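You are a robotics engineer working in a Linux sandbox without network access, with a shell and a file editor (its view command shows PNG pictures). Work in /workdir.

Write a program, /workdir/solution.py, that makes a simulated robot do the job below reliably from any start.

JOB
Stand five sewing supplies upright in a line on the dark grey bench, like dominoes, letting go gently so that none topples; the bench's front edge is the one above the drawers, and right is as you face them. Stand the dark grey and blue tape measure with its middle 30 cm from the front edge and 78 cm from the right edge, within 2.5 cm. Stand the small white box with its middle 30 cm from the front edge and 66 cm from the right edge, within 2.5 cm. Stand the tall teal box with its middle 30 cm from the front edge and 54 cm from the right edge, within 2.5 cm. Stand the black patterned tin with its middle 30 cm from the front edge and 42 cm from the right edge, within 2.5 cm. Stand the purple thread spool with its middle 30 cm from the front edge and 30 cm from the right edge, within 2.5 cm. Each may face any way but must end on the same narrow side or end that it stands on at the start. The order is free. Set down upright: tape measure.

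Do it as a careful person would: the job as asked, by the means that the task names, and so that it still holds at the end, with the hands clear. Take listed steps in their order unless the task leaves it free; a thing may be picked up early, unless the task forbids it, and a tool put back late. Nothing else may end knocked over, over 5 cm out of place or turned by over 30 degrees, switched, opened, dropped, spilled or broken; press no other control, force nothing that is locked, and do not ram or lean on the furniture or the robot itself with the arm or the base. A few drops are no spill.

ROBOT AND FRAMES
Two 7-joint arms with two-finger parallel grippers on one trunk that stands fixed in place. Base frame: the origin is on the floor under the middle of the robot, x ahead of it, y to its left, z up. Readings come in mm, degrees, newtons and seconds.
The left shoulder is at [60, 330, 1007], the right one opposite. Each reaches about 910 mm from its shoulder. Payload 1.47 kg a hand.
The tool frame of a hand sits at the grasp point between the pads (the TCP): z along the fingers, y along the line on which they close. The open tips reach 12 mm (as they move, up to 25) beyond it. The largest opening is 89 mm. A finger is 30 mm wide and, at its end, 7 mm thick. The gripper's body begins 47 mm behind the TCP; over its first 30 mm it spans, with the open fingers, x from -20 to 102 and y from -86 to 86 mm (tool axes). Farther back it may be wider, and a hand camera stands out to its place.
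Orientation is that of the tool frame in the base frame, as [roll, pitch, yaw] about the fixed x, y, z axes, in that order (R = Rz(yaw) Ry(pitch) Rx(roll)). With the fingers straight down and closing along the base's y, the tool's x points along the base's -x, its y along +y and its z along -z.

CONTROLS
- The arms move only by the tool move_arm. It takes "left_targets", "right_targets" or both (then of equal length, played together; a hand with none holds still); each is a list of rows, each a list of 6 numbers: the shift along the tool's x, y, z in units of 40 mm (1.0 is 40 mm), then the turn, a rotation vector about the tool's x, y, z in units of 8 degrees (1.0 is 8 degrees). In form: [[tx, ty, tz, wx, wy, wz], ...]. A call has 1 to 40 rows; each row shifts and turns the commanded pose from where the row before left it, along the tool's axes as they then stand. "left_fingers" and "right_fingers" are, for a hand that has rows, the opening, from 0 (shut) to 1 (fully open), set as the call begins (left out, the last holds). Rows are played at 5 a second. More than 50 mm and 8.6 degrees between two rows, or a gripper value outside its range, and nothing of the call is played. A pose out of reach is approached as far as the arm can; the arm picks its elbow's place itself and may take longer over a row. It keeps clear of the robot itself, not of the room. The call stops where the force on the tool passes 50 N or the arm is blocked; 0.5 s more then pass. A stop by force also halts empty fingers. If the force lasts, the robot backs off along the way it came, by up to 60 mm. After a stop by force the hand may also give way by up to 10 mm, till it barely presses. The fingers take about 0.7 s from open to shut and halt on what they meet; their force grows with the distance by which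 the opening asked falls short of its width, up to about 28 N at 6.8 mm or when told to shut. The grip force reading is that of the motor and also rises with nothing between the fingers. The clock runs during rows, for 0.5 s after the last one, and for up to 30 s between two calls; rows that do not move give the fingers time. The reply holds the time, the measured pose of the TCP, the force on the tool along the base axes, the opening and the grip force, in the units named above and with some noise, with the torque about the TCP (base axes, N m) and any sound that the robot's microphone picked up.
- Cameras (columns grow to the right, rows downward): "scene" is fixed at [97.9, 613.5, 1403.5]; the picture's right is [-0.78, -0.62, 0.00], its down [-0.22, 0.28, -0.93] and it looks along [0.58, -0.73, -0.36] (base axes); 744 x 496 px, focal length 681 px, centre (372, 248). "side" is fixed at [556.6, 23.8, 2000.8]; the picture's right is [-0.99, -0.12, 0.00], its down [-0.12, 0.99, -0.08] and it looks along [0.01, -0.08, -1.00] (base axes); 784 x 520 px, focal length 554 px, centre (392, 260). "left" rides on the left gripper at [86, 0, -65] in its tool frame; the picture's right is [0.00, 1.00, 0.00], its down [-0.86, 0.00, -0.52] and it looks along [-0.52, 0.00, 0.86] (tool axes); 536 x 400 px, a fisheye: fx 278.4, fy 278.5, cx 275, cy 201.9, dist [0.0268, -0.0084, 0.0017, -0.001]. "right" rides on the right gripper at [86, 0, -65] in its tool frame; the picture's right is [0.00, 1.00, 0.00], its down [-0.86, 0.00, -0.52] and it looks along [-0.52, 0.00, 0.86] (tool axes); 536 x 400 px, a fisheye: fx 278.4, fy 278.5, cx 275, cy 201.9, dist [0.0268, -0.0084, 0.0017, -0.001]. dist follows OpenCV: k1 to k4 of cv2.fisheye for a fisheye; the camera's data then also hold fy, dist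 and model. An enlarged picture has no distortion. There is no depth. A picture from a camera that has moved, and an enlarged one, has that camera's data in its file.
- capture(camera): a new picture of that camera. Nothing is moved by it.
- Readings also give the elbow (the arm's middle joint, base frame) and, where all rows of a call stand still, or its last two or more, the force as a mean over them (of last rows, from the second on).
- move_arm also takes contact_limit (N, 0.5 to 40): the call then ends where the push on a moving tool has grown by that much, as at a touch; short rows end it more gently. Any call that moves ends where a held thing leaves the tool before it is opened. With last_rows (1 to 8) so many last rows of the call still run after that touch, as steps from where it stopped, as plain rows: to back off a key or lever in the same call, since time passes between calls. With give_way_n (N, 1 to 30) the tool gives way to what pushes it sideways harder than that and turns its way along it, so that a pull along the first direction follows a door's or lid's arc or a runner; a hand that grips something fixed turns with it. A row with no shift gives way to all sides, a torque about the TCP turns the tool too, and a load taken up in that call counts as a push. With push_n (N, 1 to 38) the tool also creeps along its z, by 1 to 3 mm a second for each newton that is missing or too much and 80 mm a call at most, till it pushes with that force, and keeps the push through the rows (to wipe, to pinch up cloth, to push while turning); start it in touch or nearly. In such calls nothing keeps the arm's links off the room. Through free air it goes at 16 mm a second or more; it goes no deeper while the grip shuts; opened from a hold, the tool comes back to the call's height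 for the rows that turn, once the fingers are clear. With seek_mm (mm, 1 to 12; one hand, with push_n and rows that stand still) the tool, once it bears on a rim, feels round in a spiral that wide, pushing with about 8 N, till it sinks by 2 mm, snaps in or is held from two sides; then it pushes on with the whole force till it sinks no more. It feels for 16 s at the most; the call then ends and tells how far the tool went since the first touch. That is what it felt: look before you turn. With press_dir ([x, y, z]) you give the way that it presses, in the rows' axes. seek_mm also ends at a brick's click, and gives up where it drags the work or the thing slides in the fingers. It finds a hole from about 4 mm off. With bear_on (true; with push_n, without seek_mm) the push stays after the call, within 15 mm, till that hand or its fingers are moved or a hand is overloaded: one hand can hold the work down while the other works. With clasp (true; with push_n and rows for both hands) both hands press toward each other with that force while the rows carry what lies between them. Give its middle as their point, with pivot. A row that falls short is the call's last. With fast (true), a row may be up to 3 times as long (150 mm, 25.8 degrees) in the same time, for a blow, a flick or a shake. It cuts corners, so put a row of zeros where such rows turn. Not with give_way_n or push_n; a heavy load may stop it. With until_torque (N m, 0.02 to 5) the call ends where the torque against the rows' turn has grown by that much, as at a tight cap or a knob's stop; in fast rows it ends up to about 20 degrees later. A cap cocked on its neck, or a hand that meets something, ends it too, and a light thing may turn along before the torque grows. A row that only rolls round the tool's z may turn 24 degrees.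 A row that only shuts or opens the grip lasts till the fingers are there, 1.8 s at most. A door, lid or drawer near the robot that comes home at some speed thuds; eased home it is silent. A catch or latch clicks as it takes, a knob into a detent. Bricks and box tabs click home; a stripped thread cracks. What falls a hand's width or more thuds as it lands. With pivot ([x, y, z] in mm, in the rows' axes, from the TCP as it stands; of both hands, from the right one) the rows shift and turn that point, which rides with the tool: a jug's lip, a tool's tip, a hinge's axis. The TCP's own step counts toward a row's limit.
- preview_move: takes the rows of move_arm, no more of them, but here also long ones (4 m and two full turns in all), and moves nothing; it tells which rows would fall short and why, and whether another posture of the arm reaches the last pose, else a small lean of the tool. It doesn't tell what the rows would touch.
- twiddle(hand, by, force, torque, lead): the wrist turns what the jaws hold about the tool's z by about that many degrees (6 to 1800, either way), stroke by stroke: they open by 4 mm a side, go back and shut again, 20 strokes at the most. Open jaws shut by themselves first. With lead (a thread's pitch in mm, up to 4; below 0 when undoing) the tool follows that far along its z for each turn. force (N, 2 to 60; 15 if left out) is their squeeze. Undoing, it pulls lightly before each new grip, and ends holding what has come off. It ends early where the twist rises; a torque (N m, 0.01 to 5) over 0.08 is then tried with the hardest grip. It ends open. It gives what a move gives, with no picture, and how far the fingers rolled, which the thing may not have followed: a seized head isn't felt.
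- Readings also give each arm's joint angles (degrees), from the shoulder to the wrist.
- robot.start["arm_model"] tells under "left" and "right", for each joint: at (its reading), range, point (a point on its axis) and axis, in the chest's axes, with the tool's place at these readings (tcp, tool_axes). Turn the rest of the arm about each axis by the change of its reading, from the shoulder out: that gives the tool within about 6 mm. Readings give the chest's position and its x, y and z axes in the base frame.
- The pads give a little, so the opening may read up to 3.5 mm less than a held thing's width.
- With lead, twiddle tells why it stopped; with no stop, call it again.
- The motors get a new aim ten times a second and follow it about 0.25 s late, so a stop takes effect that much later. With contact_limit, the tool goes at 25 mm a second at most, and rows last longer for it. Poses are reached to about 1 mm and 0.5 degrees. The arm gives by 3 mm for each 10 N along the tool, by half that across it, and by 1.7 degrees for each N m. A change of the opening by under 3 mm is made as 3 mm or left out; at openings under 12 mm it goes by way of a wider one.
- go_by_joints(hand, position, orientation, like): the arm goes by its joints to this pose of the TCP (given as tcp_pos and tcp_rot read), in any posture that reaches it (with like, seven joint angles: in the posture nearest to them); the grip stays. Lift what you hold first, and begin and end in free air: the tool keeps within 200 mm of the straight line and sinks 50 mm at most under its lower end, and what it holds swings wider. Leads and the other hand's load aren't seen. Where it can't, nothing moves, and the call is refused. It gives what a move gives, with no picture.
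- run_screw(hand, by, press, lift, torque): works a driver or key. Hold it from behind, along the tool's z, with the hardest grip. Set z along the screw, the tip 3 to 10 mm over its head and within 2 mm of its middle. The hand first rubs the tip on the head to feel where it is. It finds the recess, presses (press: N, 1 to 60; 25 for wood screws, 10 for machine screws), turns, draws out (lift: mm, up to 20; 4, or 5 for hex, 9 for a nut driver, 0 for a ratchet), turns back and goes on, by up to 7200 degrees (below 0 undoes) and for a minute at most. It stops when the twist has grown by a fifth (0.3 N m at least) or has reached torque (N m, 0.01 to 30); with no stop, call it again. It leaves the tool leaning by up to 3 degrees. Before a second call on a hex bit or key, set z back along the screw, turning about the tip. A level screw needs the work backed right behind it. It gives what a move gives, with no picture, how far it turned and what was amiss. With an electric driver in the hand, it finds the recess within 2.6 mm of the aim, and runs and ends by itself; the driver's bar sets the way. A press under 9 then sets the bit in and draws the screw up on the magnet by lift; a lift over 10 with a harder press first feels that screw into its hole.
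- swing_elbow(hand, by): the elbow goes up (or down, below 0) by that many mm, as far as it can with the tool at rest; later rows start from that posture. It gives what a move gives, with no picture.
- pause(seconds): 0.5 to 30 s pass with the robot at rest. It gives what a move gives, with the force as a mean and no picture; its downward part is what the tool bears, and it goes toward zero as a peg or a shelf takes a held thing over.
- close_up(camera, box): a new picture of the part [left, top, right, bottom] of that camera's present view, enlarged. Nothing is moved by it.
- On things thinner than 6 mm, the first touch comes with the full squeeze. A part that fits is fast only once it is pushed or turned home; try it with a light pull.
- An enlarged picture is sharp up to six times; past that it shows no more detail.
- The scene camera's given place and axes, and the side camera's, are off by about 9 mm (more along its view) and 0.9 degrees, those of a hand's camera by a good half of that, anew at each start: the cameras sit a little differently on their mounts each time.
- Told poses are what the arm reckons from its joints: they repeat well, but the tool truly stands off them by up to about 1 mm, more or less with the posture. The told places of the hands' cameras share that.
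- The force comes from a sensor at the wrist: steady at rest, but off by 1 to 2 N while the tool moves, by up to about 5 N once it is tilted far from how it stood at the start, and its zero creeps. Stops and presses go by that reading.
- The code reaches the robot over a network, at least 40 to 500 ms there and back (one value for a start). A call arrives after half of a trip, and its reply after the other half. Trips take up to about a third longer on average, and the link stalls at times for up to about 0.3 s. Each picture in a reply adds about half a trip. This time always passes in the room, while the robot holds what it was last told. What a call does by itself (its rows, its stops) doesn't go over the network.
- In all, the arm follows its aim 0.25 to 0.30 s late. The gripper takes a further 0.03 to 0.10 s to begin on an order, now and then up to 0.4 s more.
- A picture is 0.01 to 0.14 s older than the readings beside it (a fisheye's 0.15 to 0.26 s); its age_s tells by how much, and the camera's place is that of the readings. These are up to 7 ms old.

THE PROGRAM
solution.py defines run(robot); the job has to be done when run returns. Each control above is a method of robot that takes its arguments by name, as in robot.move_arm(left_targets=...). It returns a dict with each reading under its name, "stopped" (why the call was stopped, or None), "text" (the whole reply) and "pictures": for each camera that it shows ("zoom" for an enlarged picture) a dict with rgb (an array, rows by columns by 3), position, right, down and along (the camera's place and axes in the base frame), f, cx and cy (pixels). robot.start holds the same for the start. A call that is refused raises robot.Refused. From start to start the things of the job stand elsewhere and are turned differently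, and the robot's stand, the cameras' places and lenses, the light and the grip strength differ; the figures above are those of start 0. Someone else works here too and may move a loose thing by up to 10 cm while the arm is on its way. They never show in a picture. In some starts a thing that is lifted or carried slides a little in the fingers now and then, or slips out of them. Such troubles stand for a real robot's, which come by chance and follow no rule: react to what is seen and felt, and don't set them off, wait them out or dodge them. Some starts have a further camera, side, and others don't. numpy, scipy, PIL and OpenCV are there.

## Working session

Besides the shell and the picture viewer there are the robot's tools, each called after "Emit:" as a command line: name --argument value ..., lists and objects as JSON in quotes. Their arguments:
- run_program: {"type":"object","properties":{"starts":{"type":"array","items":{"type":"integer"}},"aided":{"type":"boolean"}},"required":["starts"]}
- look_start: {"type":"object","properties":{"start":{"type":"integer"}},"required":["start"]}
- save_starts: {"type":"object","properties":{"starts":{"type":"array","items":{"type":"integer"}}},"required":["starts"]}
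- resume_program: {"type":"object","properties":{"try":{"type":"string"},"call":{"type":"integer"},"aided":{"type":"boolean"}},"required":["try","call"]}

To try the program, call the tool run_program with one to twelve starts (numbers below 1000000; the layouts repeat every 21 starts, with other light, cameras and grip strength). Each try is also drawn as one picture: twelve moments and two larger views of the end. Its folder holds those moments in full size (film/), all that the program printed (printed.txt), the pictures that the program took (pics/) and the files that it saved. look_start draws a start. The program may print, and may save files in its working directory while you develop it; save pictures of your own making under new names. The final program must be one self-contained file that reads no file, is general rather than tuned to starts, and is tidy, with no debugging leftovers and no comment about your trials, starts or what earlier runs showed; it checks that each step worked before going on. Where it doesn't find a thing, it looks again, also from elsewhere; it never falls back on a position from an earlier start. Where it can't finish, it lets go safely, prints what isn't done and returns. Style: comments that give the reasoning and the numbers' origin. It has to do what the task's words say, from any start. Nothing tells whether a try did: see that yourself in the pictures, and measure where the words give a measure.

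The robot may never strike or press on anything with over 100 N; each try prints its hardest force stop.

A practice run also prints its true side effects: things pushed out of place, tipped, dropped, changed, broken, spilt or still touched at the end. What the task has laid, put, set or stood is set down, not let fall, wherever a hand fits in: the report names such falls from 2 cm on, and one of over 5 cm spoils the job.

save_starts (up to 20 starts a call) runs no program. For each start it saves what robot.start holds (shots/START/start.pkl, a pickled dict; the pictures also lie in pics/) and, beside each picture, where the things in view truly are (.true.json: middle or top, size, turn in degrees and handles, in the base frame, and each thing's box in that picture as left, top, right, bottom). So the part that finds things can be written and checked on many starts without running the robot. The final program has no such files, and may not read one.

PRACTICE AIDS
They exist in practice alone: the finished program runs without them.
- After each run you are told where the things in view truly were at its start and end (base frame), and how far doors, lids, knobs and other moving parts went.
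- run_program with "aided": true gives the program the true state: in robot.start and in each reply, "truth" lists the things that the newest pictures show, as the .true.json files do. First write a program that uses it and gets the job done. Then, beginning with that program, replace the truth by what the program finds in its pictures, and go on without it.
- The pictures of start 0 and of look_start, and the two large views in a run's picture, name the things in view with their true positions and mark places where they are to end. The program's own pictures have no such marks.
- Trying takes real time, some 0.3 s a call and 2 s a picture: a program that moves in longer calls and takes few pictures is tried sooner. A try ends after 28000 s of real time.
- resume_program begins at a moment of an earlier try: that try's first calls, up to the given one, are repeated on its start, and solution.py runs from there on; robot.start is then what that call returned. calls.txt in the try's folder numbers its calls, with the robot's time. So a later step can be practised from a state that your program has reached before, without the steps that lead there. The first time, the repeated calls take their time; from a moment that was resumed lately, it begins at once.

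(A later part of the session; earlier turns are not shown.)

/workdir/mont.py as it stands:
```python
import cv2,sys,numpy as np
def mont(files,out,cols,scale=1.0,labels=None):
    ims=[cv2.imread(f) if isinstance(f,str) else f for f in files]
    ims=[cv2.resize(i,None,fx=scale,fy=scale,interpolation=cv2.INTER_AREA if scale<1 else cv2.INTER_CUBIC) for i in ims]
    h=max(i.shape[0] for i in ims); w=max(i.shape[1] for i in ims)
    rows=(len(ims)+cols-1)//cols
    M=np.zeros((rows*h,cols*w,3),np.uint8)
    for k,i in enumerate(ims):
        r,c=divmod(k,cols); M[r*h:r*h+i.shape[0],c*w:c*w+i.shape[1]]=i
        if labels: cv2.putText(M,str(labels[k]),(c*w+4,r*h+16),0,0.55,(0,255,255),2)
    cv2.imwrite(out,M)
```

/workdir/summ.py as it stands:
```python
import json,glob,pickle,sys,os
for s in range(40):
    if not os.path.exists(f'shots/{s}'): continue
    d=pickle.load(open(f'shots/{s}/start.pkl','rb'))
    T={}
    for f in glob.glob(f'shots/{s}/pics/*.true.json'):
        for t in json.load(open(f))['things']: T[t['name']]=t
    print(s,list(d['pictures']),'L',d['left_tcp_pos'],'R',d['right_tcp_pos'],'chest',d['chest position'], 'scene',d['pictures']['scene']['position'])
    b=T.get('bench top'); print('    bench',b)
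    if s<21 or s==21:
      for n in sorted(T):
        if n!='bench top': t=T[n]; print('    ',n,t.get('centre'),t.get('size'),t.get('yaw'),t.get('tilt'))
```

View /workdir/viz/a.png

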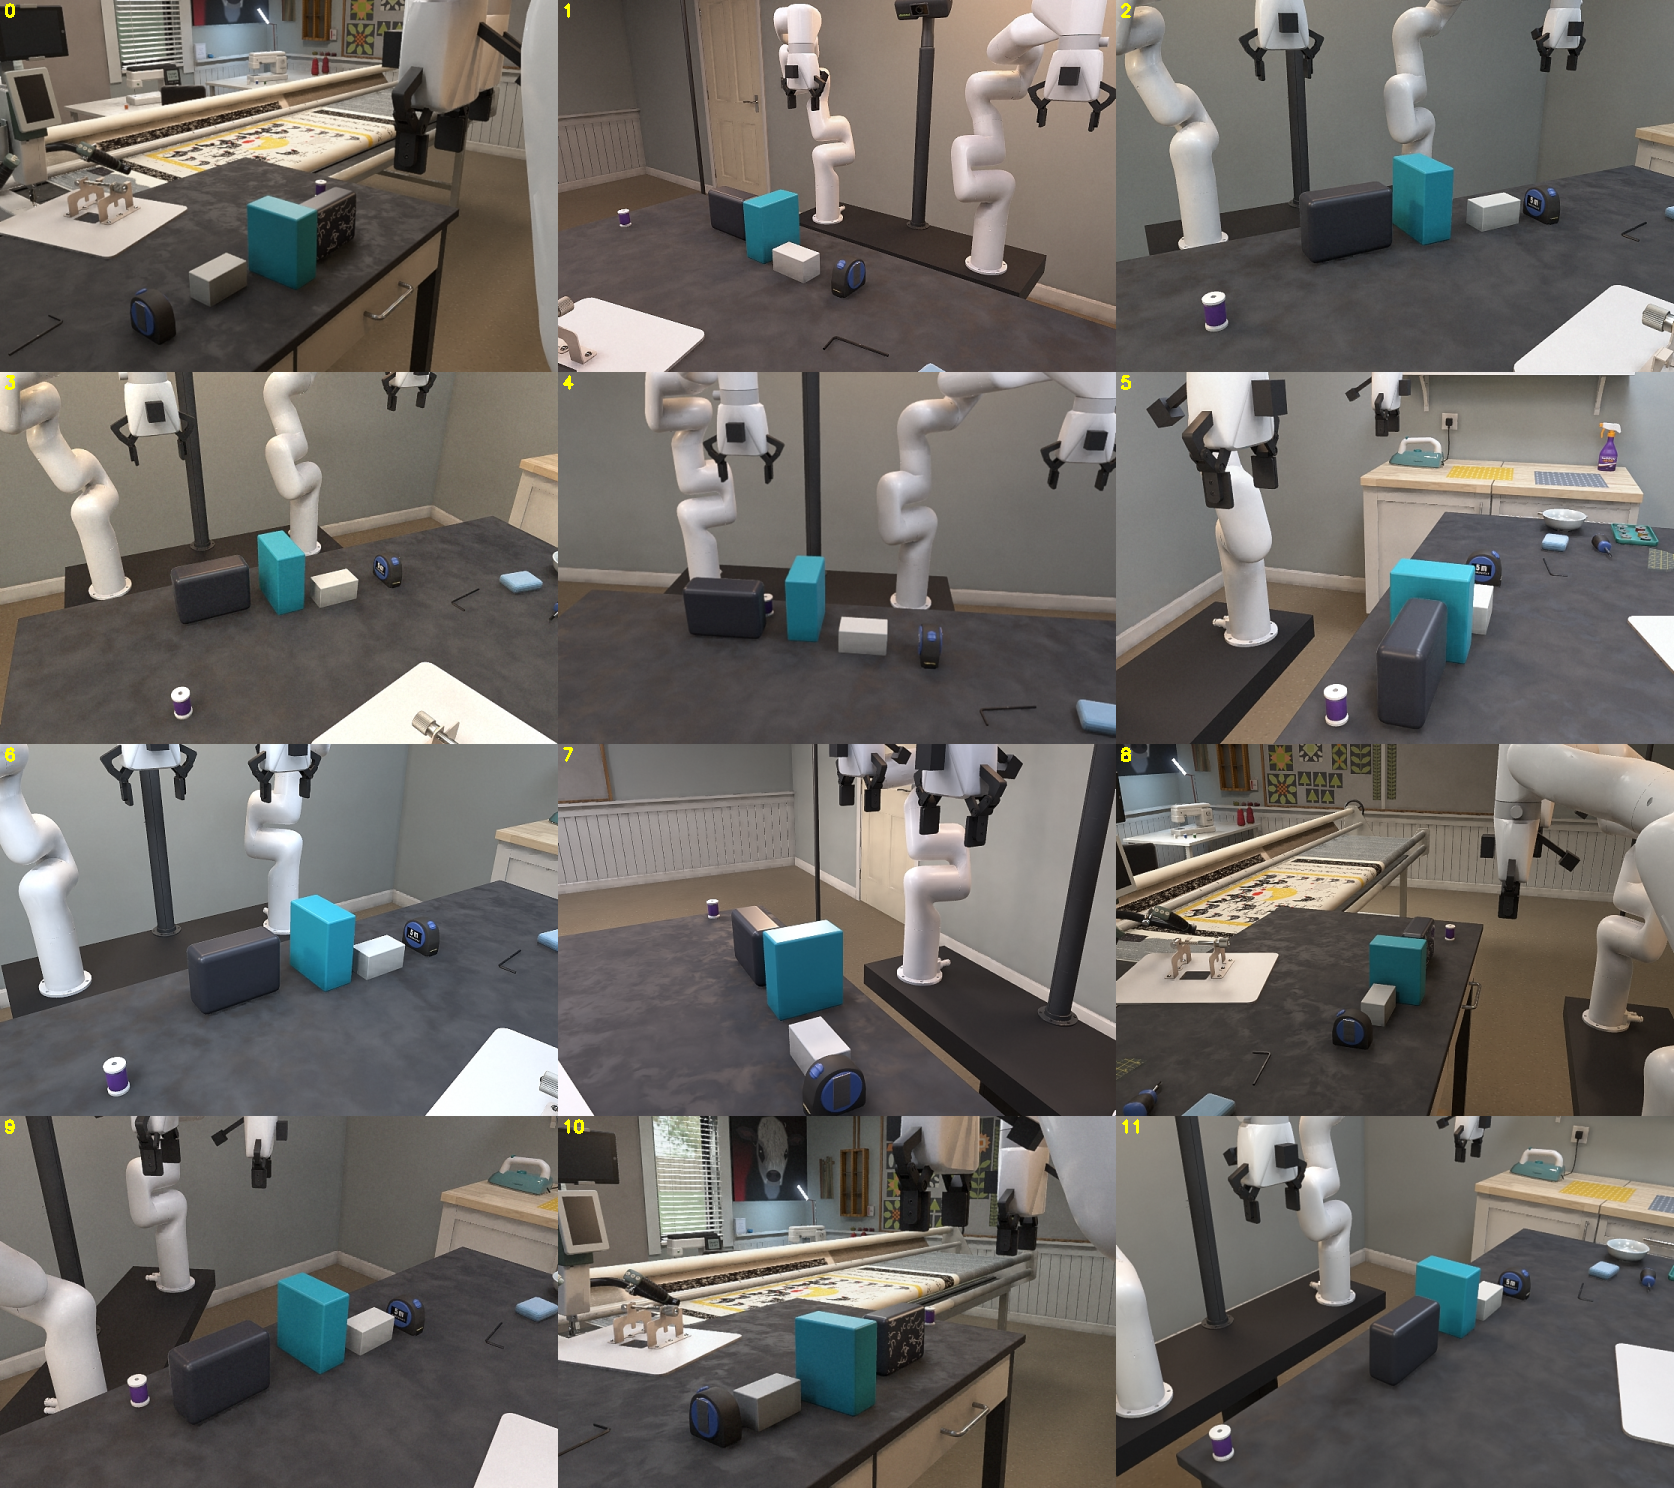

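View /workdir/viz/b.png

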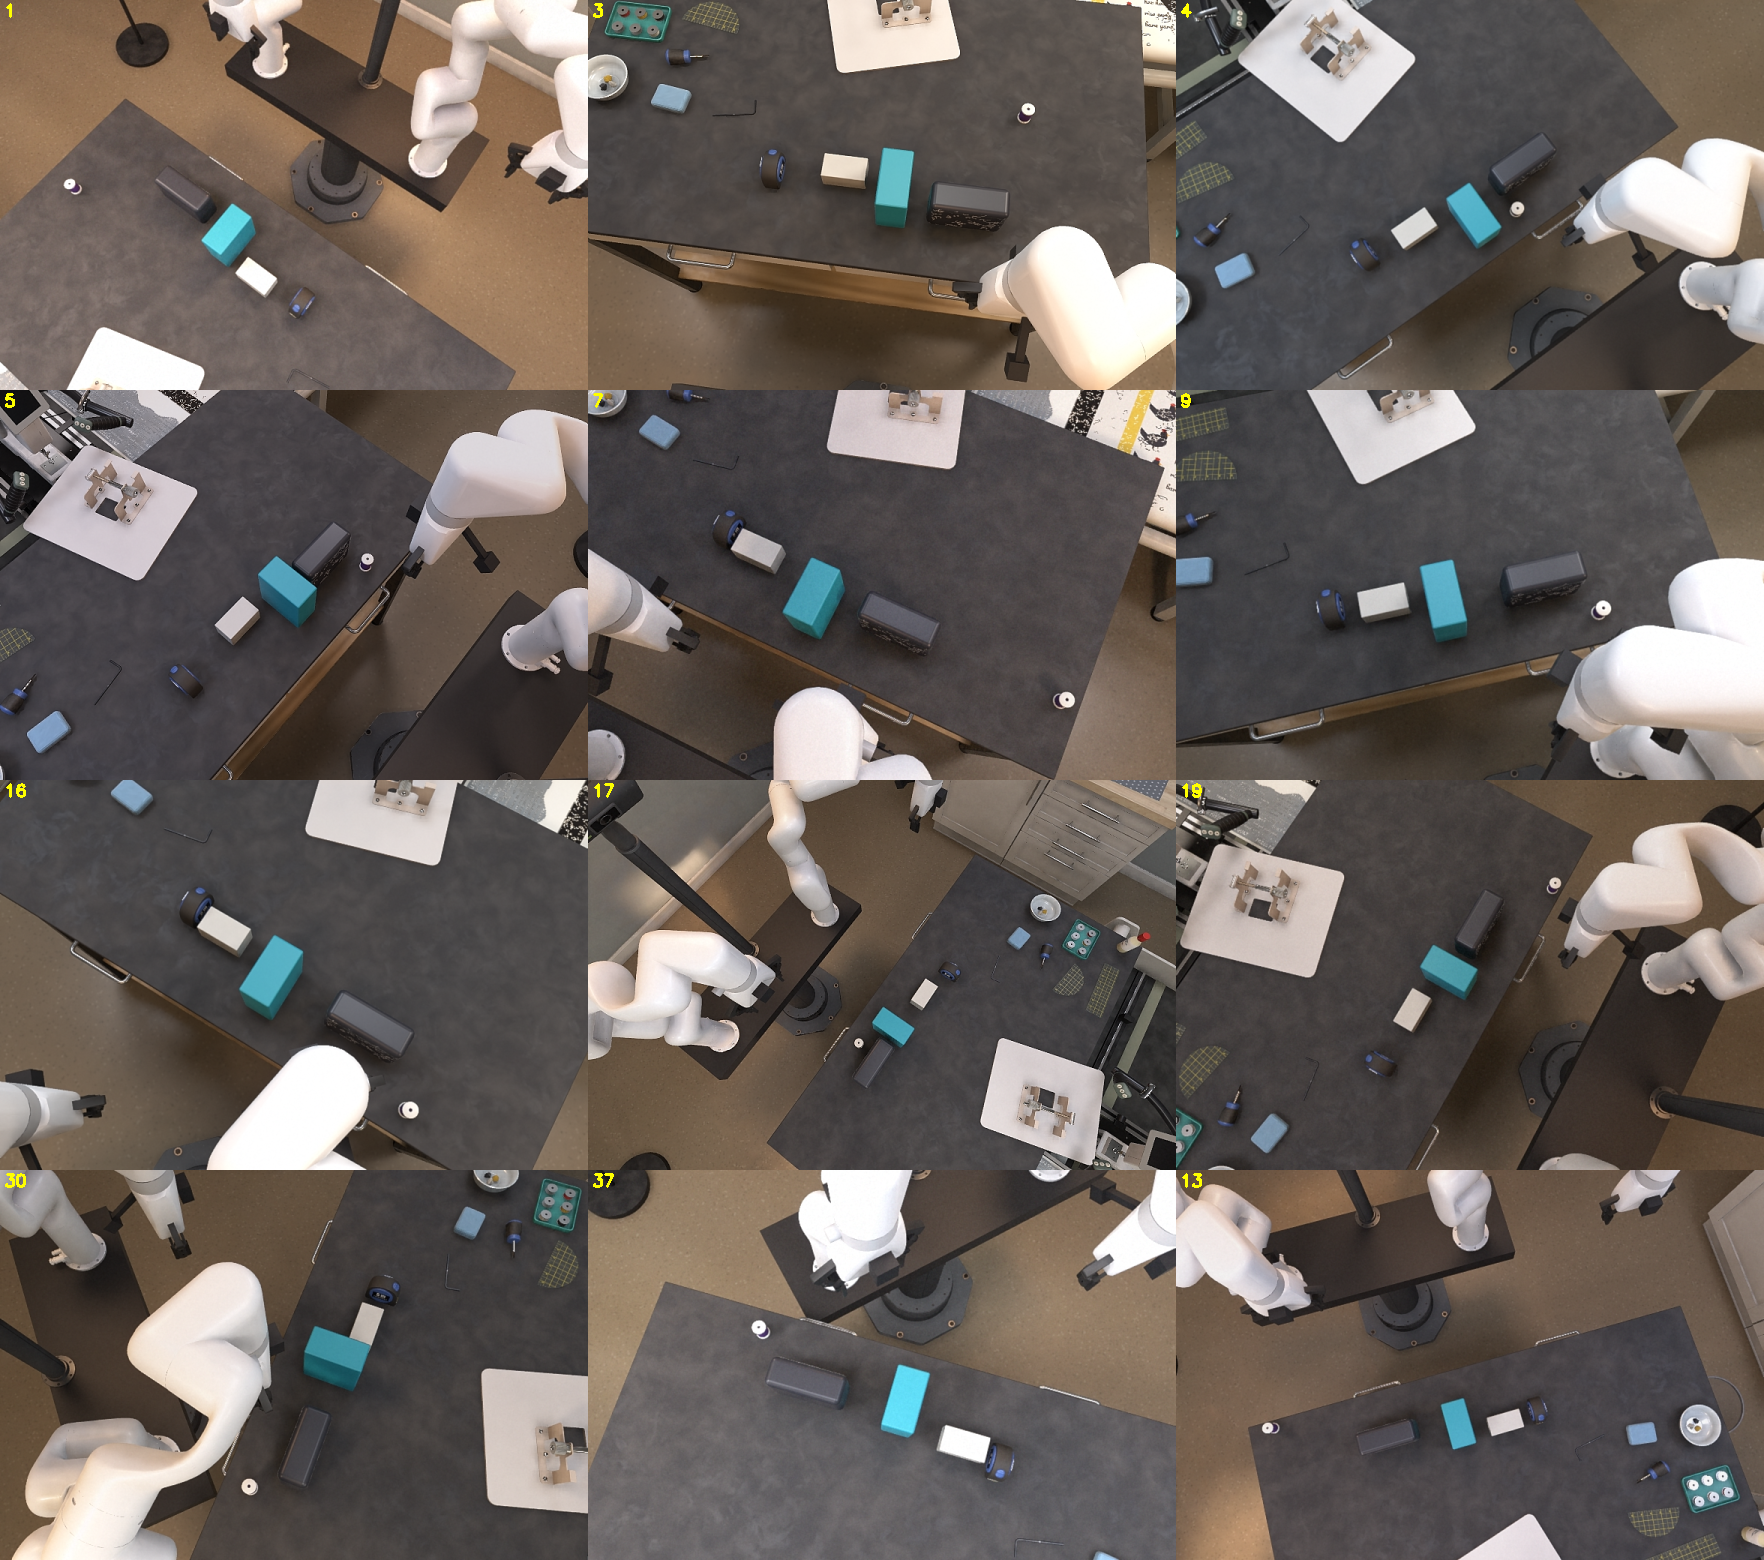

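```bash
cd /workdir; cat > solution.py <<'E'
import numpy as np, time, pickle
from scipy.spatial.transform import Rotation as Rot
def pose(r,h):
    return np.array(r[h+'_tcp_pos'],float), Rot.from_euler('xyz',r[h+'_tcp_rot'],degrees=True).as_matrix()
def orient(az,tilt):
    # camera on far side; fingers lean toward azimuth az
    a,t=np.radians([az,tilt])
    f=np.array([np.cos(a),np.sin(a),0]); z=f*np.sin(t)+np.array([0,0,-np.cos(t)])
    x=f*np.cos(t)+np.array([0,0,np.sin(t)])
    return np.column_stack([x,np.cross(z,x),z])
def rows(p0,R0,p1,R1,step=35,turn=7.5):
    w=Rot.from_matrix(R0.T@R1).as_rotvec()
    n=int(max(1,np.ceil(np.linalg.norm(p1-p0)/step),np.ceil(np.degrees(np.linalg.norm(w))/turn)))
    out=[];R=R0
    for i in range(n):
        out.append([*(R.T@(p1-p0)/n/40),*(np.degrees(w)/n/8)]); R=R@Rot.from_rotvec(w/n).as_matrix()
    return [[float(v) for v in r] for r in out]
def run(robot):
    r=robot.start
    print([a for a in dir(robot) if not a.startswith('_')])
    def go(h,p,R,**k):
        nonlocal r
        t=time.time()
        r=robot.move_arm(**{h+'_targets':rows(*pose(r,h),np.array(p,float),R)},**k)
        print('--- move',h,p,'real',round(time.time()-t,1),list(r['pictures'])); print(r['text'])
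    p,R=pose(r,'right')
    for az in (90,-90):
        pr=robot.preview_move(right_targets=rows(p,R,p,orient(az,0),500,100)+rows(p,orient(az,0),p+[150,0,0],orient(0,30),500,200))
        print(az,{k:v for k,v in pr.items() if k!='pictures'})
    go('right',[420,-200,1260],orient(180,0))
    print(r.keys())
    t=time.time(); c=robot.capture(camera='right'); print(c.keys(),c['text'],time.time()-t)
    t=time.time(); c=robot.close_up(camera='right',box=[200,150,400,350]); print({k:(v.shape if k=='rgb' else v) for k,v in c['pictures']['zoom'].items()},c['text'],time.time()-t)
    go('right',[450,-250,1260],orient(90,0))
    go('right',[550,-250,1260],orient(0,30))
    robot.capture(camera='right')
    go('right',[620,-100,1180],orient(0,30),right_fingers=0.5)
    robot.capture(camera='right')
    pr=robot.preview_move(right_targets=rows(*pose(r,'right'),np.array([900,-100,1000.]),orient(0,30),50,200))
    print(pr['text'])
E
```

```text
(no output)
```

Emit:
run_program --starts '[0]' --aided true

```text
start 0: the program ran to its end; ended at 12 s after 11 calls; force stops 0; side effects: none; picture: runs/003_start0/film.png
truly, at the start (base frame, mm): tape measure middle [660.0, 230.0, 978.0], turned 0.0 degrees; bench top top [960.0, 90.0, 945.0], turned -90.0 degrees; chalk box middle [667.0, 84.0, 970.0], turned 0.0 degrees; pin box middle [620.0, -30.0, 1012.0], turned -90.0 degrees; button tin middle [620.0, -170.0, 1000.0], turned -90.0 degrees; thread spool middle [792.0, -400.0, 966.0], turned -108.0 degrees
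truly, at the end (base frame, mm): tape measure middle [660.0, 230.0, 978.0], turned 0.0 degrees; bench top top [960.0, 90.0, 945.0], turned -90.0 degrees; chalk box middle [667.0, 84.0, 970.0], turned 0.0 degrees; pin box middle [620.0, -30.0, 1012.0], turned -90.0 degrees; button tin middle [620.0, -170.0, 1000.0], turned -90.0 degrees; thread spool middle [792.0, -400.0, 966.0], turned -108.0 degrees; right bench drawer middle [675.0, -194.0, 847.0], slid to 0.0 (shut 0.0, open 340.0)
truly, parts that move: right bench drawer slides from 0 (shut) to 340 (open) mm: 0 at the start, 0 to 0 on the way, 0 at the end
727
--- move right [450, -250, 1260] real 1.7 []
time: 5.5
left_tcp_pos: [299.3, 116.0, 1272.2]
left_tcp_rot: [179.8, 0.0, 180.0]
left_force: [0.0, 0.2, -0.1]
left_ft_torque: [-0.03, 0.0, 0.01]
left_width: 88.7
left_finger_force: 0.1
left_joint angles: [41.4, -16.1, 0.4, 80.9, -0.1, 115.4, -138.3]
left_elbow: [37.0, 350.1, 1302.9]
right_tcp_pos: [449.9, -249.4, 1260.4]
right_tcp_rot: [180.0, 0.1, 89.7]
right_force: [-0.1, 0.2, 0.1]
right_ft_torque: [-0.02, 0.0, 0.0]
right_width: 88.7
right_finger_force: 0.0
right_joint angles: [48.7, -3.7, -34.2, 70.0, -2.4, 113.0, -76.1]
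right_elbow: [98.2, -330.8, 1302.0]
right joints allow a turn about the tool's z of: [250.0, -100.0]
chest position: [0.1, -0.1, 1007.1]
chest axes: [[1.0, 0.0, 0.0], [0.0, 1.0, 0.0], [0.0, 0.0, 1.0]]
--- move right [550, -250, 1260] real 2.0 []
time: 8.9
left_tcp_pos: [299.3, 115.9, 1272.2]
left_tcp_rot: [179.8, 0.0, 180.0]
left_force: [-0.1, -0.1, -0.1]
left_ft_torque: [0.0, -0.01, 0.0]
left_width: 88.7
left_finger_force: 0.0
left_joint angles: [41.4, -16.1, 0.4, 80.8, -0.1, 115.4, -138.3]
left_elbow: [37.0, 350.1, 1302.9]
right_tcp_pos: [549.6, -249.6, 1260.0]
right_tcp_rot: [-180.0, -30.1, 0.0]
right_force: [-0.5, 0.4, -0.4]
right_ft_torque: [-0.04, -0.09, -0.02]
right_width: 88.7
right_finger_force: 0.0
right_joint angles: [40.2, -14.7, -22.4, 93.8, -14.7, 71.2, 18.1]
right_elbow: [51.9, -363.1, 1303.1]
right joints allow a turn about the tool's z of: [160.0, -220.0]
chest position: [0.1, -0.1, 1007.1]
chest axes: [[1.0, 0.0, 0.0], [0.0, 1.0, 0.0], [0.0, 0.0, 1.0]]
--- move right [620, -100, 1180] real 1.8 []
time: 11.9
left_tcp_pos: [299.3, 116.0, 1272.2]
left_tcp_rot: [179.8, 0.0, 180.0]
left_force: [-0.2, 0.1, 0.2]
left_ft_torque: [-0.01, -0.02, 0.01]
left_width: 88.7
left_finger_force: 0.0
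left_joint angles: [41.4, -16.1, 0.4, 80.9, -0.1, 115.4, -138.3]
left_elbow: [37.0, 350.1, 1302.9]
right_tcp_pos: [618.8, -100.8, 1180.7]
right_tcp_rot: [179.8, -29.9, 0.1]
right_force: [-0.1, 0.5, -0.4]
right_ft_torque: [-0.03, -0.02, -0.01]
right_width: 45.0
right_finger_force: 0.0
right_joint angles: [42.4, 5.7, -16.9, 86.1, -12.6, 61.9, 29.3]
right_elbow: [128.9, -287.8, 1293.9]
right joints allow a turn about the tool's z of: [140.0, -200.0]
chest position: [0.1, -0.1, 1007.1]
chest axes: [[1.0, 0.0, 0.0], [0.0, 1.0, 0.0], [0.0, 0.0, 1.0]]
right hand would fall short: row 6, 7 (row 6: the arm is stretched; short by 47.0 mm and 0.0 degrees; no clear posture reaches the last pose from here)
```

```bash
cd /workdir; ls -R runs/003_start0; head -c 4500 runs/003_start0/printed.txt; cat runs/003_start0/calls.txt | cut -c1-200
```

```text
runs/003_start0:
calls.txt
film
film.png
pics
printed.txt
solution.py

runs/003_start0/film:
00_0s.png
01_0s.png
02_6s.png
03_6s.png
04_6s.png
05_6s.png
06_12s.png
07_12s.png
08_12s.png
09_12s.png
10_12s.png
11_12s.png

runs/003_start0/pics:
000_left.json
000_left.png
000_right.json
000_right.png
000_scene.json
000_scene.png
000_side.json
000_side.png
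004_right.json
004_right.png
005_zoom.json
005_zoom.png
009_right.json
009_right.png
012_right.json
012_right.png
['Refused', 'start']
90 {'stopped': None, 'text': 'every row is in reach', 'every row is in reach': '', 'truth': [{'name': 'tape measure', 'centre': [660.0, 230.0, 978.0], 'size': [72.0, 32.0, 67.0], 'yaw': 0.0, 'tilt': 1, 'foot_top_z': [945.0, 1012.0]}, {'name': 'bench top', 'top': [960.0, 90.0, 945.0], 'size': [1200.0, 430.0], 'yaw': -90.0}, {'name': 'chalk box', 'centre': [667.0, 84.0, 970.0], 'size': [50.0, 90.0, 50.0], 'yaw': 0.0, 'tilt': 0, 'foot_top_z': [945.0, 995.0]}, {'name': 'pin box', 'centre': [620.0, -30.0, 1012.0], 'size': [60.0, 115.0, 135.0], 'yaw': -90.0, 'tilt': 0, 'foot_top_z': [945.0, 1080.0]}, {'name': 'button tin', 'centre': [620.0, -170.0, 1000.0], 'size': [150.0, 60.0, 110.0], 'yaw': -90.0, 'tilt': 0, 'foot_top_z': [945.0, 1055.0]}, {'name': 'thread spool', 'centre': [792.0, -400.0, 966.0], 'size': [28.0, 28.0, 43.0], 'yaw': -108.0, 'tilt': 0, 'foot_top_z': [945.0, 988.0]}]}
-90 {'stopped': None, 'text': "right hand would fall short: row 2 (row 2: the arm would meet the robot's body; short by 149.0 mm and 93.0 degrees; another posture of the arm reaches the last pose)", 'right hand would fall short': "row 2 (row 2: the arm would meet the robot's body; short by 149.0 mm and 93.0 degrees; another posture of the arm reaches the last pose)", 'truth': [{'name': 'tape measure', 'centre': [660.0, 230.0, 978.0], 'size': [72.0, 32.0, 67.0], 'yaw': 0.0, 'tilt': 1, 'foot_top_z': [945.0, 1012.0]}, {'name': 'bench top', 'top': [960.0, 90.0, 945.0], 'size': [1200.0, 430.0], 'yaw': -90.0}, {'name': 'chalk box', 'centre': [667.0, 84.0, 970.0], 'size': [50.0, 90.0, 50.0], 'yaw': 0.0, 'tilt': 0, 'foot_top_z': [945.0, 995.0]}, {'name': 'pin box', 'centre':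 [620.0, -30.0, 1012.0], 'size': [60.0, 115.0, 135.0], 'yaw': -90.0, 'tilt': 0, 'foot_top_z': [945.0, 1080.0]}, {'name': 'button tin', 'centre': [620.0, -170.0, 1000.0], 'size': [150.0, 60.0, 110.0], 'yaw': -90.0, 'tilt': 0, 'foot_top_z': [945.0, 1055.0]}, {'name': 'thread spool', 'centre': [792.0, -400.0, 966.0], 'size': [28.0, 28.0, 43.0], 'yaw': -108.0, 'tilt': 0, 'foot_top_z': [945.0, 988.0]}]}
--- move right [420, -200, 1260] real 0.8 []
time: 1.6
left_tcp_pos: [299.4, 116.0, 1272.2]
left_tcp_rot: [179.8, 0.0, 180.0]
left_force: [0.1, 0.0, -0.1]
left_ft_torque: [0.0, 0.01, 0.01]
left_width: 88.7
left_finger_force: 0.0
left_joint angles: [41.4, -16.1, 0.4, 80.8, -0.1, 115.4, -138.3]
left_elbow: [37.0, 350.1, 1302.9]
right_tcp_pos: [420.3, -200.4, 1260.0]
right_tcp_rot: [179.9, 0.0, -179.9]
right_force: [-0.1, 0.1, -0.9]
right_ft_torque: [-0.02, -0.03, -0.01]
right_width: 88.7
right_finger_force: 0.0
right_joint angles: [61.3, -8.0, -35.4, 73.7, -4.9, 112.7, -155.8]
right_elbow: [87.0, -343.1, 1303.1]
right joints allow a turn about the tool's z of: [330.0, -20.0]
chest position: [0.2, -0.1, 1007.1]
chest axes: [[1.0, 0.0, -0.0001], [0.0, 1.0, 0.0], [0.0001, 0.0, 1.0]]
dict_keys(['stopped', 'text', 'time', 'left_tcp_pos', 'left_tcp_rot', 'left_force', 'left_ft_torque', 'left_width', 'left_finger_force', 'left_joint angles', 'left_elbow', 'right_tcp_pos', 'right_tcp_rot', 'right_force', 'right_ft_torque', 'right_width', 'right_finger_force', 'right_joint angles', 'right_elbow', "right joints allow a turn about the tool's z of", 'chest position', 'chest axes', 'truth', 'pictures'])
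dict_keys(['stopped', 'text', 'taken', 'truth', 'pictures']) taken 1.0995433330535889
{'position': array([ 332.5, -200.4, 1324.2]), 'right': array([-1.e-03,  1.e+00,  7.e-04]), 'down': array([8.554e-01, 5.000e-04, 5.180e-01]), 'along': array([ 0.518 ,  0.0012, -0.8554]), 'f': 642.7, 'cx': 194.8, 'cy': 130.4, 'age_s': 0.184, 'rgb': (536, 536, 3)} 2.31 times; it has an f, cx and cy of its own 1.1525049209594727
--- move right [450, -250, 1260] real 1.7 []
time: 5.5
left_tcp_pos: [299.3, 116.0, 1272.2]
left_tcp_rot: [179.8, 0.0, 180.0]
left_force: [0.0, 0.2, -0.1]
left_ft_torque: [-0.03, 0.0, 0.01]
left_width: 88.7
left_finger_force: 0.1
left_joint angles: [41.4, -16.1, 0.4, 80.9, -0.1, 115.4, -138.3]
left_elbow: [37.0, 350.1, 1302.9]
right_tcp_pos: [449.9, -249.4, 1260.4]
right_tcp_rot: [180.0, 0.1, 89.7]
right_force: [-0.1, 0.2, 0.1]
right_ft_torque: [-0.02, 0.0, 0.0]
right_width: 88.7
right_finger_force: 0.0
right_joint angles: [48.7, -3.7, -34.2, 70.0, -2.4, 113.0, -76.1]
right_elbow: [98.2, -330.8, 1302.0]
right joints allow a turn about the tool's z of: [250.0, -100.0]
chest position: [0.1, -0.1, 1007.1]
chest axes: [[1.0, 0.0, 0.0], [0.0, 1.0, 0.0], [0.0, 0.0, 1.0]]
--- move ri1 0.1 s preview_move
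2 0.3 s preview_move
3 1.6 s move_arm
4 1.8 s capture
5 2.1 s close_up
6 5.5 s move_arm
7 8.9 s move_arm
8 9.0 s capture
9 11.9 s move_arm
10 12.0 s capture
11 12.3 s preview_move
```

View /workdir/runs/003_start0/film.png

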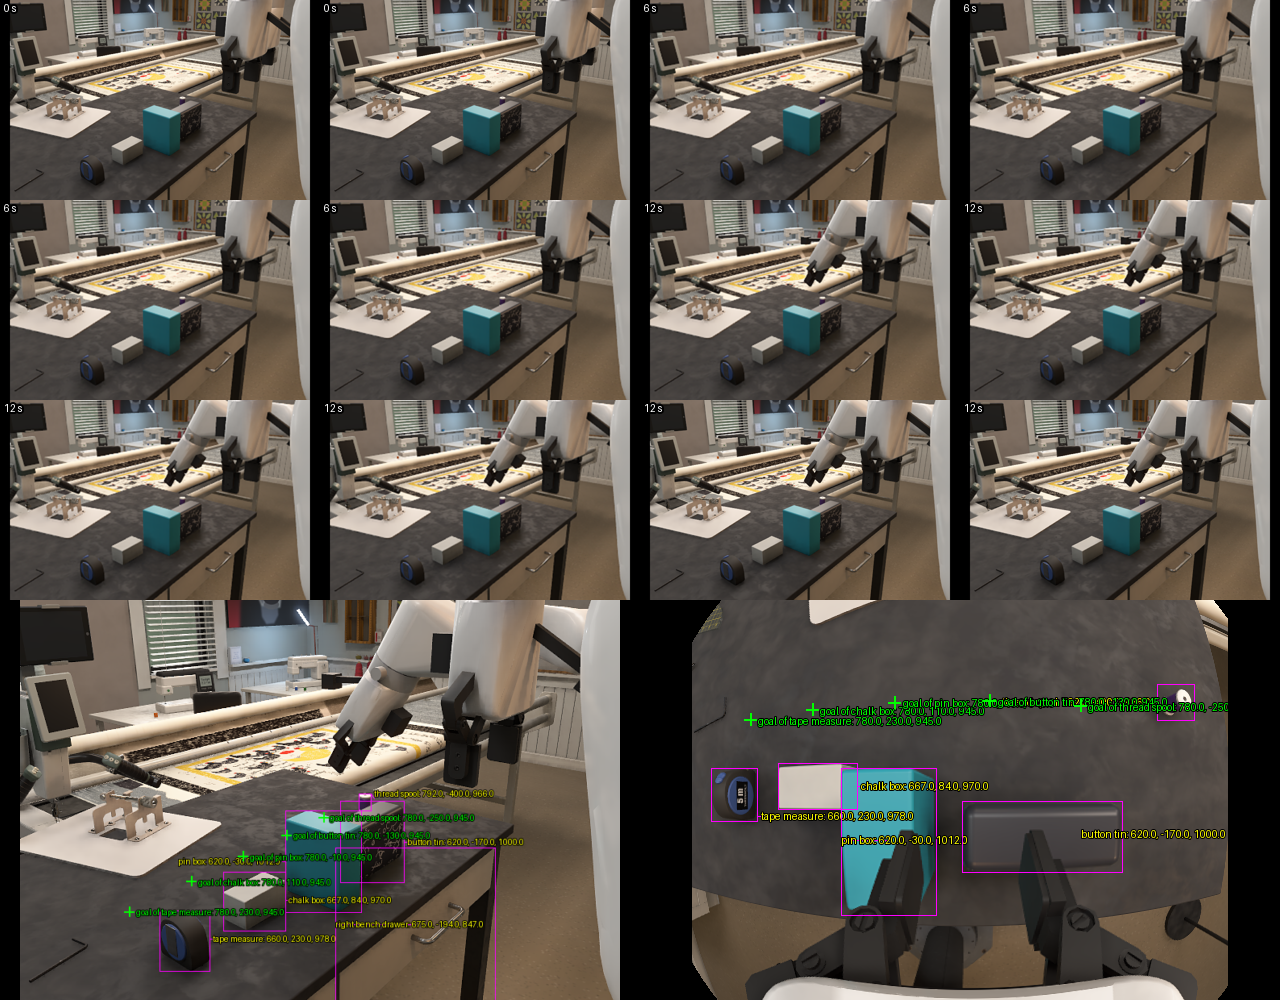

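```bash
cd /workdir; python3 -c "
from mont import mont
d='runs/003_start0/pics/'
mont([d+'004_right.png',d+'005_zoom.png',d+'009_right.png',d+'012_right.png'],'viz/a.png',2,1.4)
"; cat runs/003_start0/pics/005_zoom.json
```

```text
{"position": [332.5, -200.4, 1324.2], "right": [-0.001, 1.0, 0.0007], "down": [0.8554, 0.0005, 0.518], "along": [0.518, 0.0012, -0.8554], "f": 642.7, "cx": 194.8, "cy": 130.4, "age_s": 0.184}
```

View /workdir/viz/a.png

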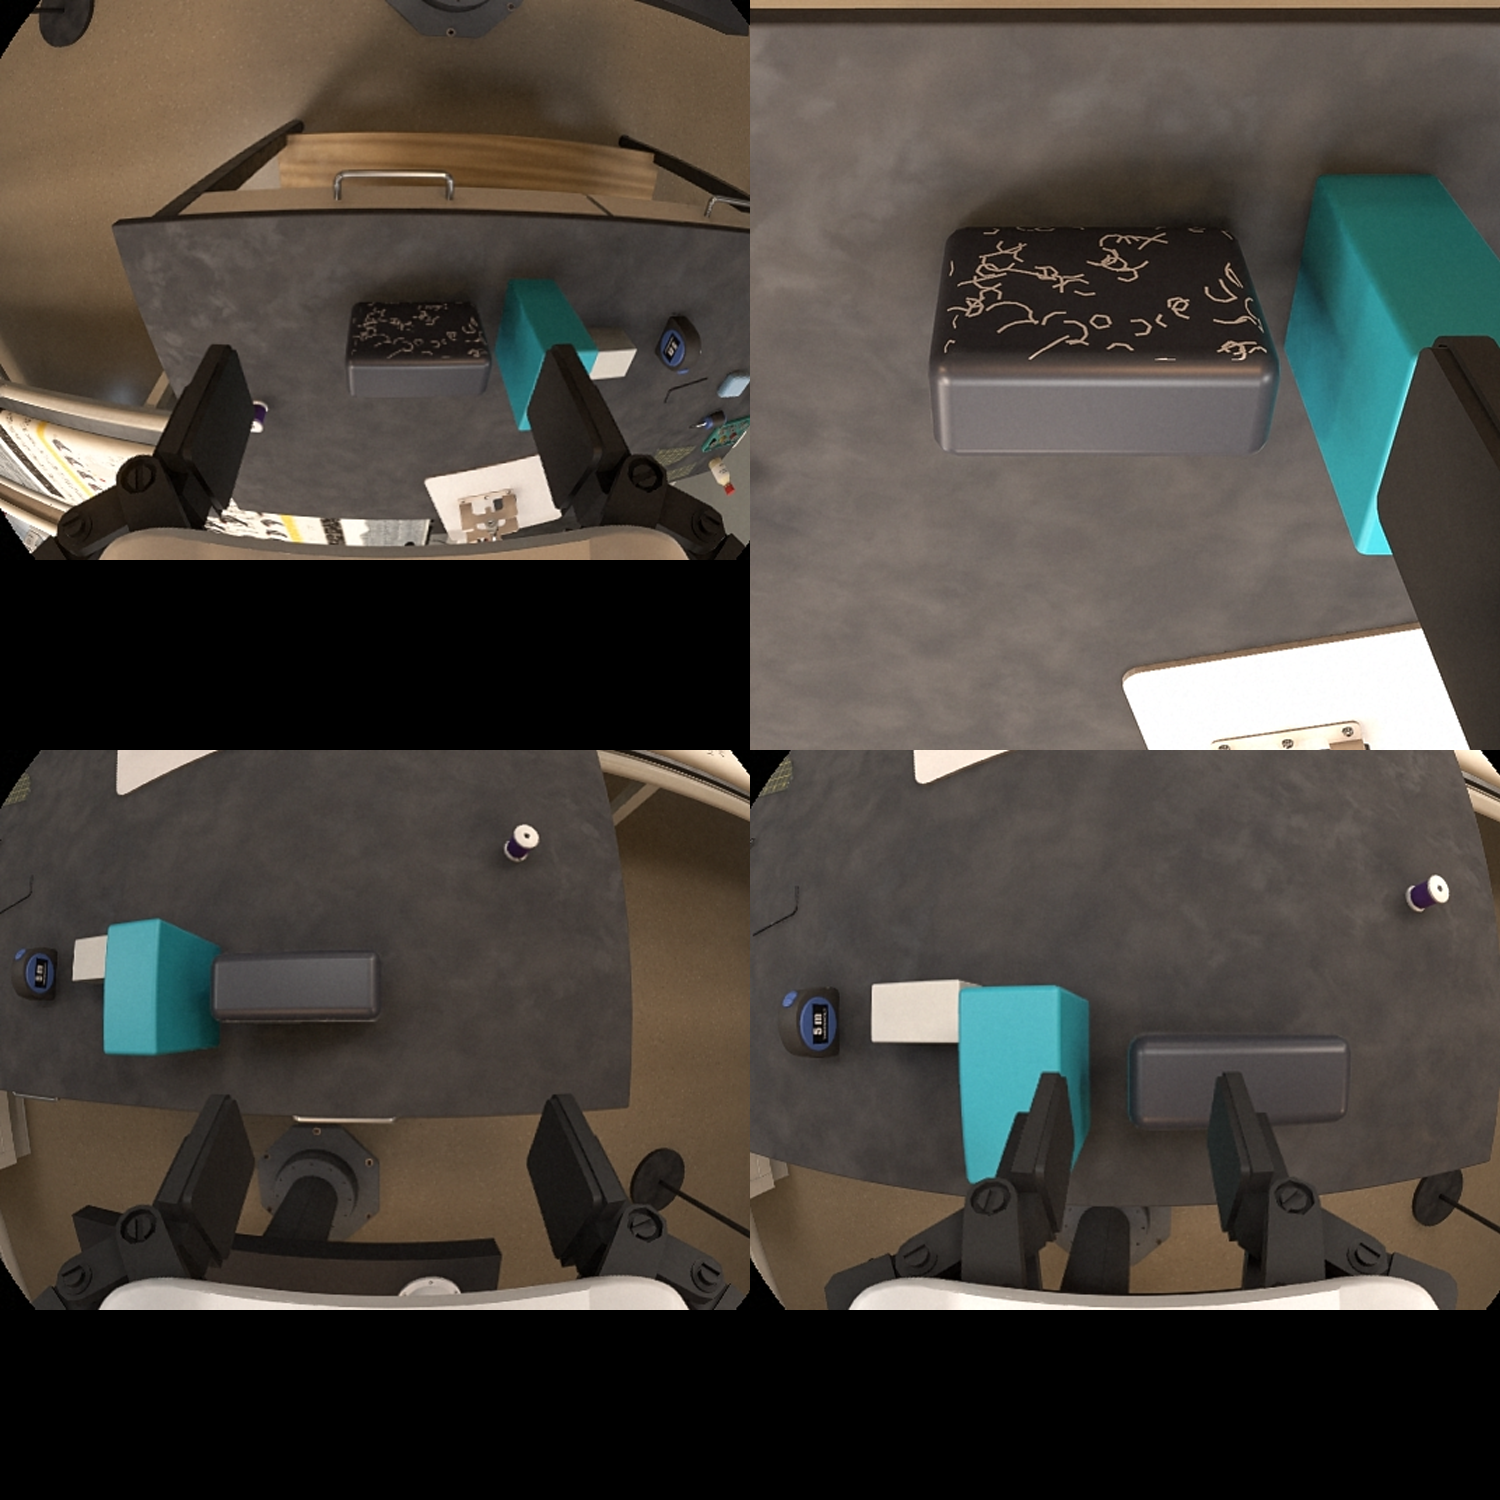

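```bash
cd /workdir
cat > solution.py <<'E'
import numpy as np, time, pickle
from scipy.spatial.transform import Rotation as Rot
def pose(r,h):
    return np.array(r[h+'_tcp_pos'],float), Rot.from_euler('xyz',r[h+'_tcp_rot'],degrees=True).as_matrix()
def orient(az,tilt):
    a,t=np.radians([az,tilt])
    f=np.array([np.cos(a),np.sin(a),0]); z=f*np.sin(t)+np.array([0,0,-np.cos(t)])
    x=f*np.cos(t)+np.array([0,0,np.sin(t)])
    return np.column_stack([x,np.cross(z,x),z])
def rows(p0,R0,p1,R1,step=35,turn=7.5):
    w=Rot.from_matrix(R0.T@R1).as_rotvec()
    n=int(max(1,np.ceil(np.linalg.norm(p1-p0)/step),np.ceil(np.degrees(np.linalg.norm(w))/turn)))
    out=[];R=R0
    for i in range(n):
        out.append([*(R.T@(p1-p0)/n/40),*(np.degrees(w)/n/8)]); R=R@Rot.from_rotvec(w/n).as_matrix()
    return [[float(v) for v in r] for r in out]
def run(robot):
    r=robot.start; log=[]
    sc=r['pictures']['scene']
    def go(h,p,R,**k):
        nonlocal r
        r=robot.move_arm(**{h+'_targets':rows(*pose(r,h),np.array(p,float),R)+[[0]*6]*4},**k)
        print(p,r[h+'_tcp_pos'],r[h+'_tcp_rot'],r[h+'_width'],r['stopped'])
    def shot(S=130,dz=60):
        d=np.array(r['right_tcp_pos'])+[0,0,dz]-sc['position']
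        u=sc['cx']+sc['f']*d@sc['right']/(d@sc['along']); v=sc['cy']+sc['f']*d@sc['down']/(d@sc['along'])
        c=robot.close_up(camera='scene',box=[int(u-S),int(max(0,v-S)),int(u+S),int(v+S)])
        c2=robot.capture(camera='right')
        log.append((r,c['pictures']['zoom'],c2['pictures']['right']))
    P=np.array([600,-10,1200.])
    d=sc['position']-P; az=np.degrees(np.arctan2(d[1],d[0]))
    for o in (1,0.8,0.6,0.4,0.0):
        go('right',P,orient(az+180-30,0)) if o==1 else None
        go('right',P,orient(az+90,0)) if o==1 else None
        if o==1: shot()
        go('right',P,orient(az,0),right_fingers=o); shot()
    go('right',P,orient(az+90,0)); shot()
    pickle.dump(log,open('log.pkl','wb'))
E
```

```text
(no output)
```

Emit:
run_program --starts '[4]'

```text
start 4: the program ran to its end; ended at 13 s after 22 calls; force stops 0; side effects: none; picture: runs/004_start4/film.png
truly, at the start (base frame, mm): tape measure middle [610.0, 330.0, 978.0], turned 0.0 degrees; bench top top [910.0, 190.0, 945.0], turned -90.0 degrees; chalk box middle [592.0, 206.0, 970.0], turned 0.0 degrees; pin box middle [533.0, 87.0, 1012.0], turned -90.0 degrees; button tin middle [570.0, -70.0, 1000.0], turned -90.0 degrees; thread spool middle [496.0, -8.0, 966.0], turned -91.0 degrees; right bench drawer middle [625.0, -94.0, 847.0], slid to 0.0 (shut 0.0, open 340.0)
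truly, at the end (base frame, mm): tape measure middle [610.0, 330.0, 978.0], turned 0.0 degrees; bench top top [910.0, 190.0, 945.0], turned -90.0 degrees; chalk box middle [592.0, 206.0, 970.0], turned 0.0 degrees; pin box middle [533.0, 87.0, 1012.0], turned -90.0 degrees; button tin middle [570.0, -70.0, 1000.0], turned -90.0 degrees; thread spool middle [496.0, -8.0, 966.0], turned -91.0 degrees; right bench drawer middle [625.0, -94.0, 847.0], slid to 0.0 (shut 0.0, open 340.0)
truly, parts that move: right bench drawer slides from 0 (shut) to 340 (open) mm: 0 at the start, 0 to 0 on the way, 0 at the end
[ 600.  -10. 1200.] [519.2, -31.0, 1205.9] [179.9, 0.1, 173.1] 88.8 None
[ 600.  -10. 1200.] [519.5, -31.0, 1205.7] [179.8, 0.1, 171.8] 88.8 None
[ 600.  -10. 1200.] [521.3, -31.1, 1204.8] [179.8, 0.1, 167.7] 88.8 None
[ 600.  -10. 1200.] [523.8, -30.9, 1202.9] [179.8, 0.2, 160.4] 70.8 None
[ 600.  -10. 1200.] [526.0, -30.9, 1201.0] [179.7, 0.2, 152.9] 52.8 None
[ 600.  -10. 1200.] [529.1, -30.1, 1200.4] [179.3, 0.4, 145.5] 36.0 None
[ 600.  -10. 1200.] [532.9, -29.3, 1198.6] [179.0, 0.5, 138.1] 0.0 None
[ 600.  -10. 1200.] [532.7, -29.4, 1197.8] [179.2, 0.4, 137.6] 0.0 None
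```

```bash
cd /workdir; ls runs/004_start4; python3 -c "
import pickle
L=pickle.load(open('runs/004_start4/log.pkl','rb'))
for r,a,b in L[:2]+L[-1:]: print('\n'.join(l for l in r['text'].split('\n') if not l.startswith(('left','chest'))));print()
"; cat runs/004_start4/calls.txt | head -8
```

```text
calls.txt
film
film.png
log.pkl
pics
printed.txt
solution.py
time: 2.8
right_tcp_pos: [519.5, -31.0, 1205.7]
right_tcp_rot: [179.8, 0.1, 171.8]
right_force: [0.1, 0.1, 0.0]
right_ft_torque: [-0.02, 0.01, 0.0]
right_width: 88.8
right_finger_force: 0.1
right_joint angles: [32.4, 38.2, 2.5, 19.7, -1.8, 121.9, -138.4]
right_elbow: [246.9, -209.1, 1205.0]
right hand out of reach, approached as far as the arm can: row 1 (row 1: the arm is stretched; short by 9.0 mm and 6.0 degrees)
right joints allow a turn about the tool's z of: [320.0, -40.0]

time: 4.3
right_tcp_pos: [521.3, -31.1, 1204.8]
right_tcp_rot: [179.8, 0.1, 167.7]
right_force: [0.0, 0.0, 0.3]
right_ft_torque: [-0.01, 0.0, 0.0]
right_width: 88.8
right_finger_force: 0.0
right_joint angles: [32.7, 35.3, 0.7, 25.4, -0.4, 119.1, -134.6]
right_elbow: [237.9, -215.0, 1216.1]
right hand out of reach, approached as far as the arm can: row 1 (row 1: the arm is stretched; short by 3.0 mm and 3.0 degrees)
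right joints allow a turn about the tool's z of: [320.0, -40.0]

time: 12.6
right_tcp_pos: [532.7, -29.4, 1197.8]
right_tcp_rot: [179.2, 0.4, 137.6]
right_force: [-0.3, 0.1, 0.0]
right_ft_torque: [-0.02, -0.04, 0.0]
right_width: 0.0
right_finger_force: 22.2
right_joint angles: [33.0, 36.8, -1.6, 24.3, 0.9, 118.0, -105.5]
right_elbow: [242.9, -212.9, 1209.9]
right hand out of reach, approached as far as the arm can: row 1 (row 1: the arm is stretched; short by 17.0 mm and 7.0 degrees)
right joints allow a turn about the tool's z of: [280.0, -70.0]

1 1.9 s move_arm
2 2.8 s move_arm
3 3.0 s close_up
4 3.3 s capture
5 4.3 s move_arm
6 4.4 s close_up
7 4.7 s capture
8 5.9 s move_arm
```

```bash
cd /workdir; sed -i 's/P=np.array(\[600,-10,1200.\])/P=np.array([430,-130,1200.])/; s/def shot(S=130,dz=60)/def shot(S=115,dz=85)/' solution.py
```

```text
(no output)
```

Emit:
run_program --starts '[4]'

```text
start 4: the program ran to its end; ended at 24 s after 22 calls; force stops 0; side effects: none; picture: runs/005_start4/film.png
truly, at the start (base frame, mm): tape measure middle [610.0, 330.0, 978.0], turned 0.0 degrees; bench top top [910.0, 190.0, 945.0], turned -90.0 degrees; chalk box middle [592.0, 206.0, 970.0], turned 0.0 degrees; pin box middle [533.0, 87.0, 1012.0], turned -90.0 degrees; button tin middle [570.0, -70.0, 1000.0], turned -90.0 degrees; thread spool middle [496.0, -8.0, 966.0], turned -91.0 degrees; right bench drawer middle [625.0, -94.0, 847.0], slid to 0.0 (shut 0.0, open 340.0)
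truly, at the end (base frame, mm): tape measure middle [610.0, 330.0, 978.0], turned 0.0 degrees; bench top top [910.0, 190.0, 945.0], turned -90.0 degrees; chalk box middle [592.0, 206.0, 970.0], turned 0.0 degrees; pin box middle [533.0, 87.0, 1012.0], turned -90.0 degrees; button tin middle [570.0, -70.0, 1000.0], turned -90.0 degrees; thread spool middle [496.0, -8.0, 966.0], turned -91.0 degrees; right bench drawer middle [625.0, -94.0, 847.0], slid to 0.0 (shut 0.0, open 340.0)
truly, parts that move: right bench drawer slides from 0 (shut) to 340 (open) mm: 0 at the start, 0 to 0 on the way, 0 at the end
[ 430. -130. 1200.] [430.2, -130.0, 1199.9] [-179.9, 0.0, 172.2] 88.8 None
[ 430. -130. 1200.] [430.1, -129.9, 1199.7] [-179.8, 0.1, 111.9] 88.8 None
[ 430. -130. 1200.] [429.9, -130.0, 1200.3] [-179.9, -0.3, 21.6] 88.8 None
[ 430. -130. 1200.] [430.0, -129.9, 1199.4] [-179.8, 0.2, 22.1] 70.8 None
[ 430. -130. 1200.] [430.8, -129.6, 1200.5] [-179.9, -0.3, 21.6] 52.8 None
[ 430. -130. 1200.] [430.0, -129.8, 1199.2] [179.7, 0.3, 22.1] 36.0 None
[ 430. -130. 1200.] [429.6, -130.9, 1200.6] [-179.9, -0.3, 22.1] 0.0 None
[ 430. -130. 1200.] [429.8, -129.1, 1199.4] [180.0, 0.1, 111.7] 0.0 None
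```

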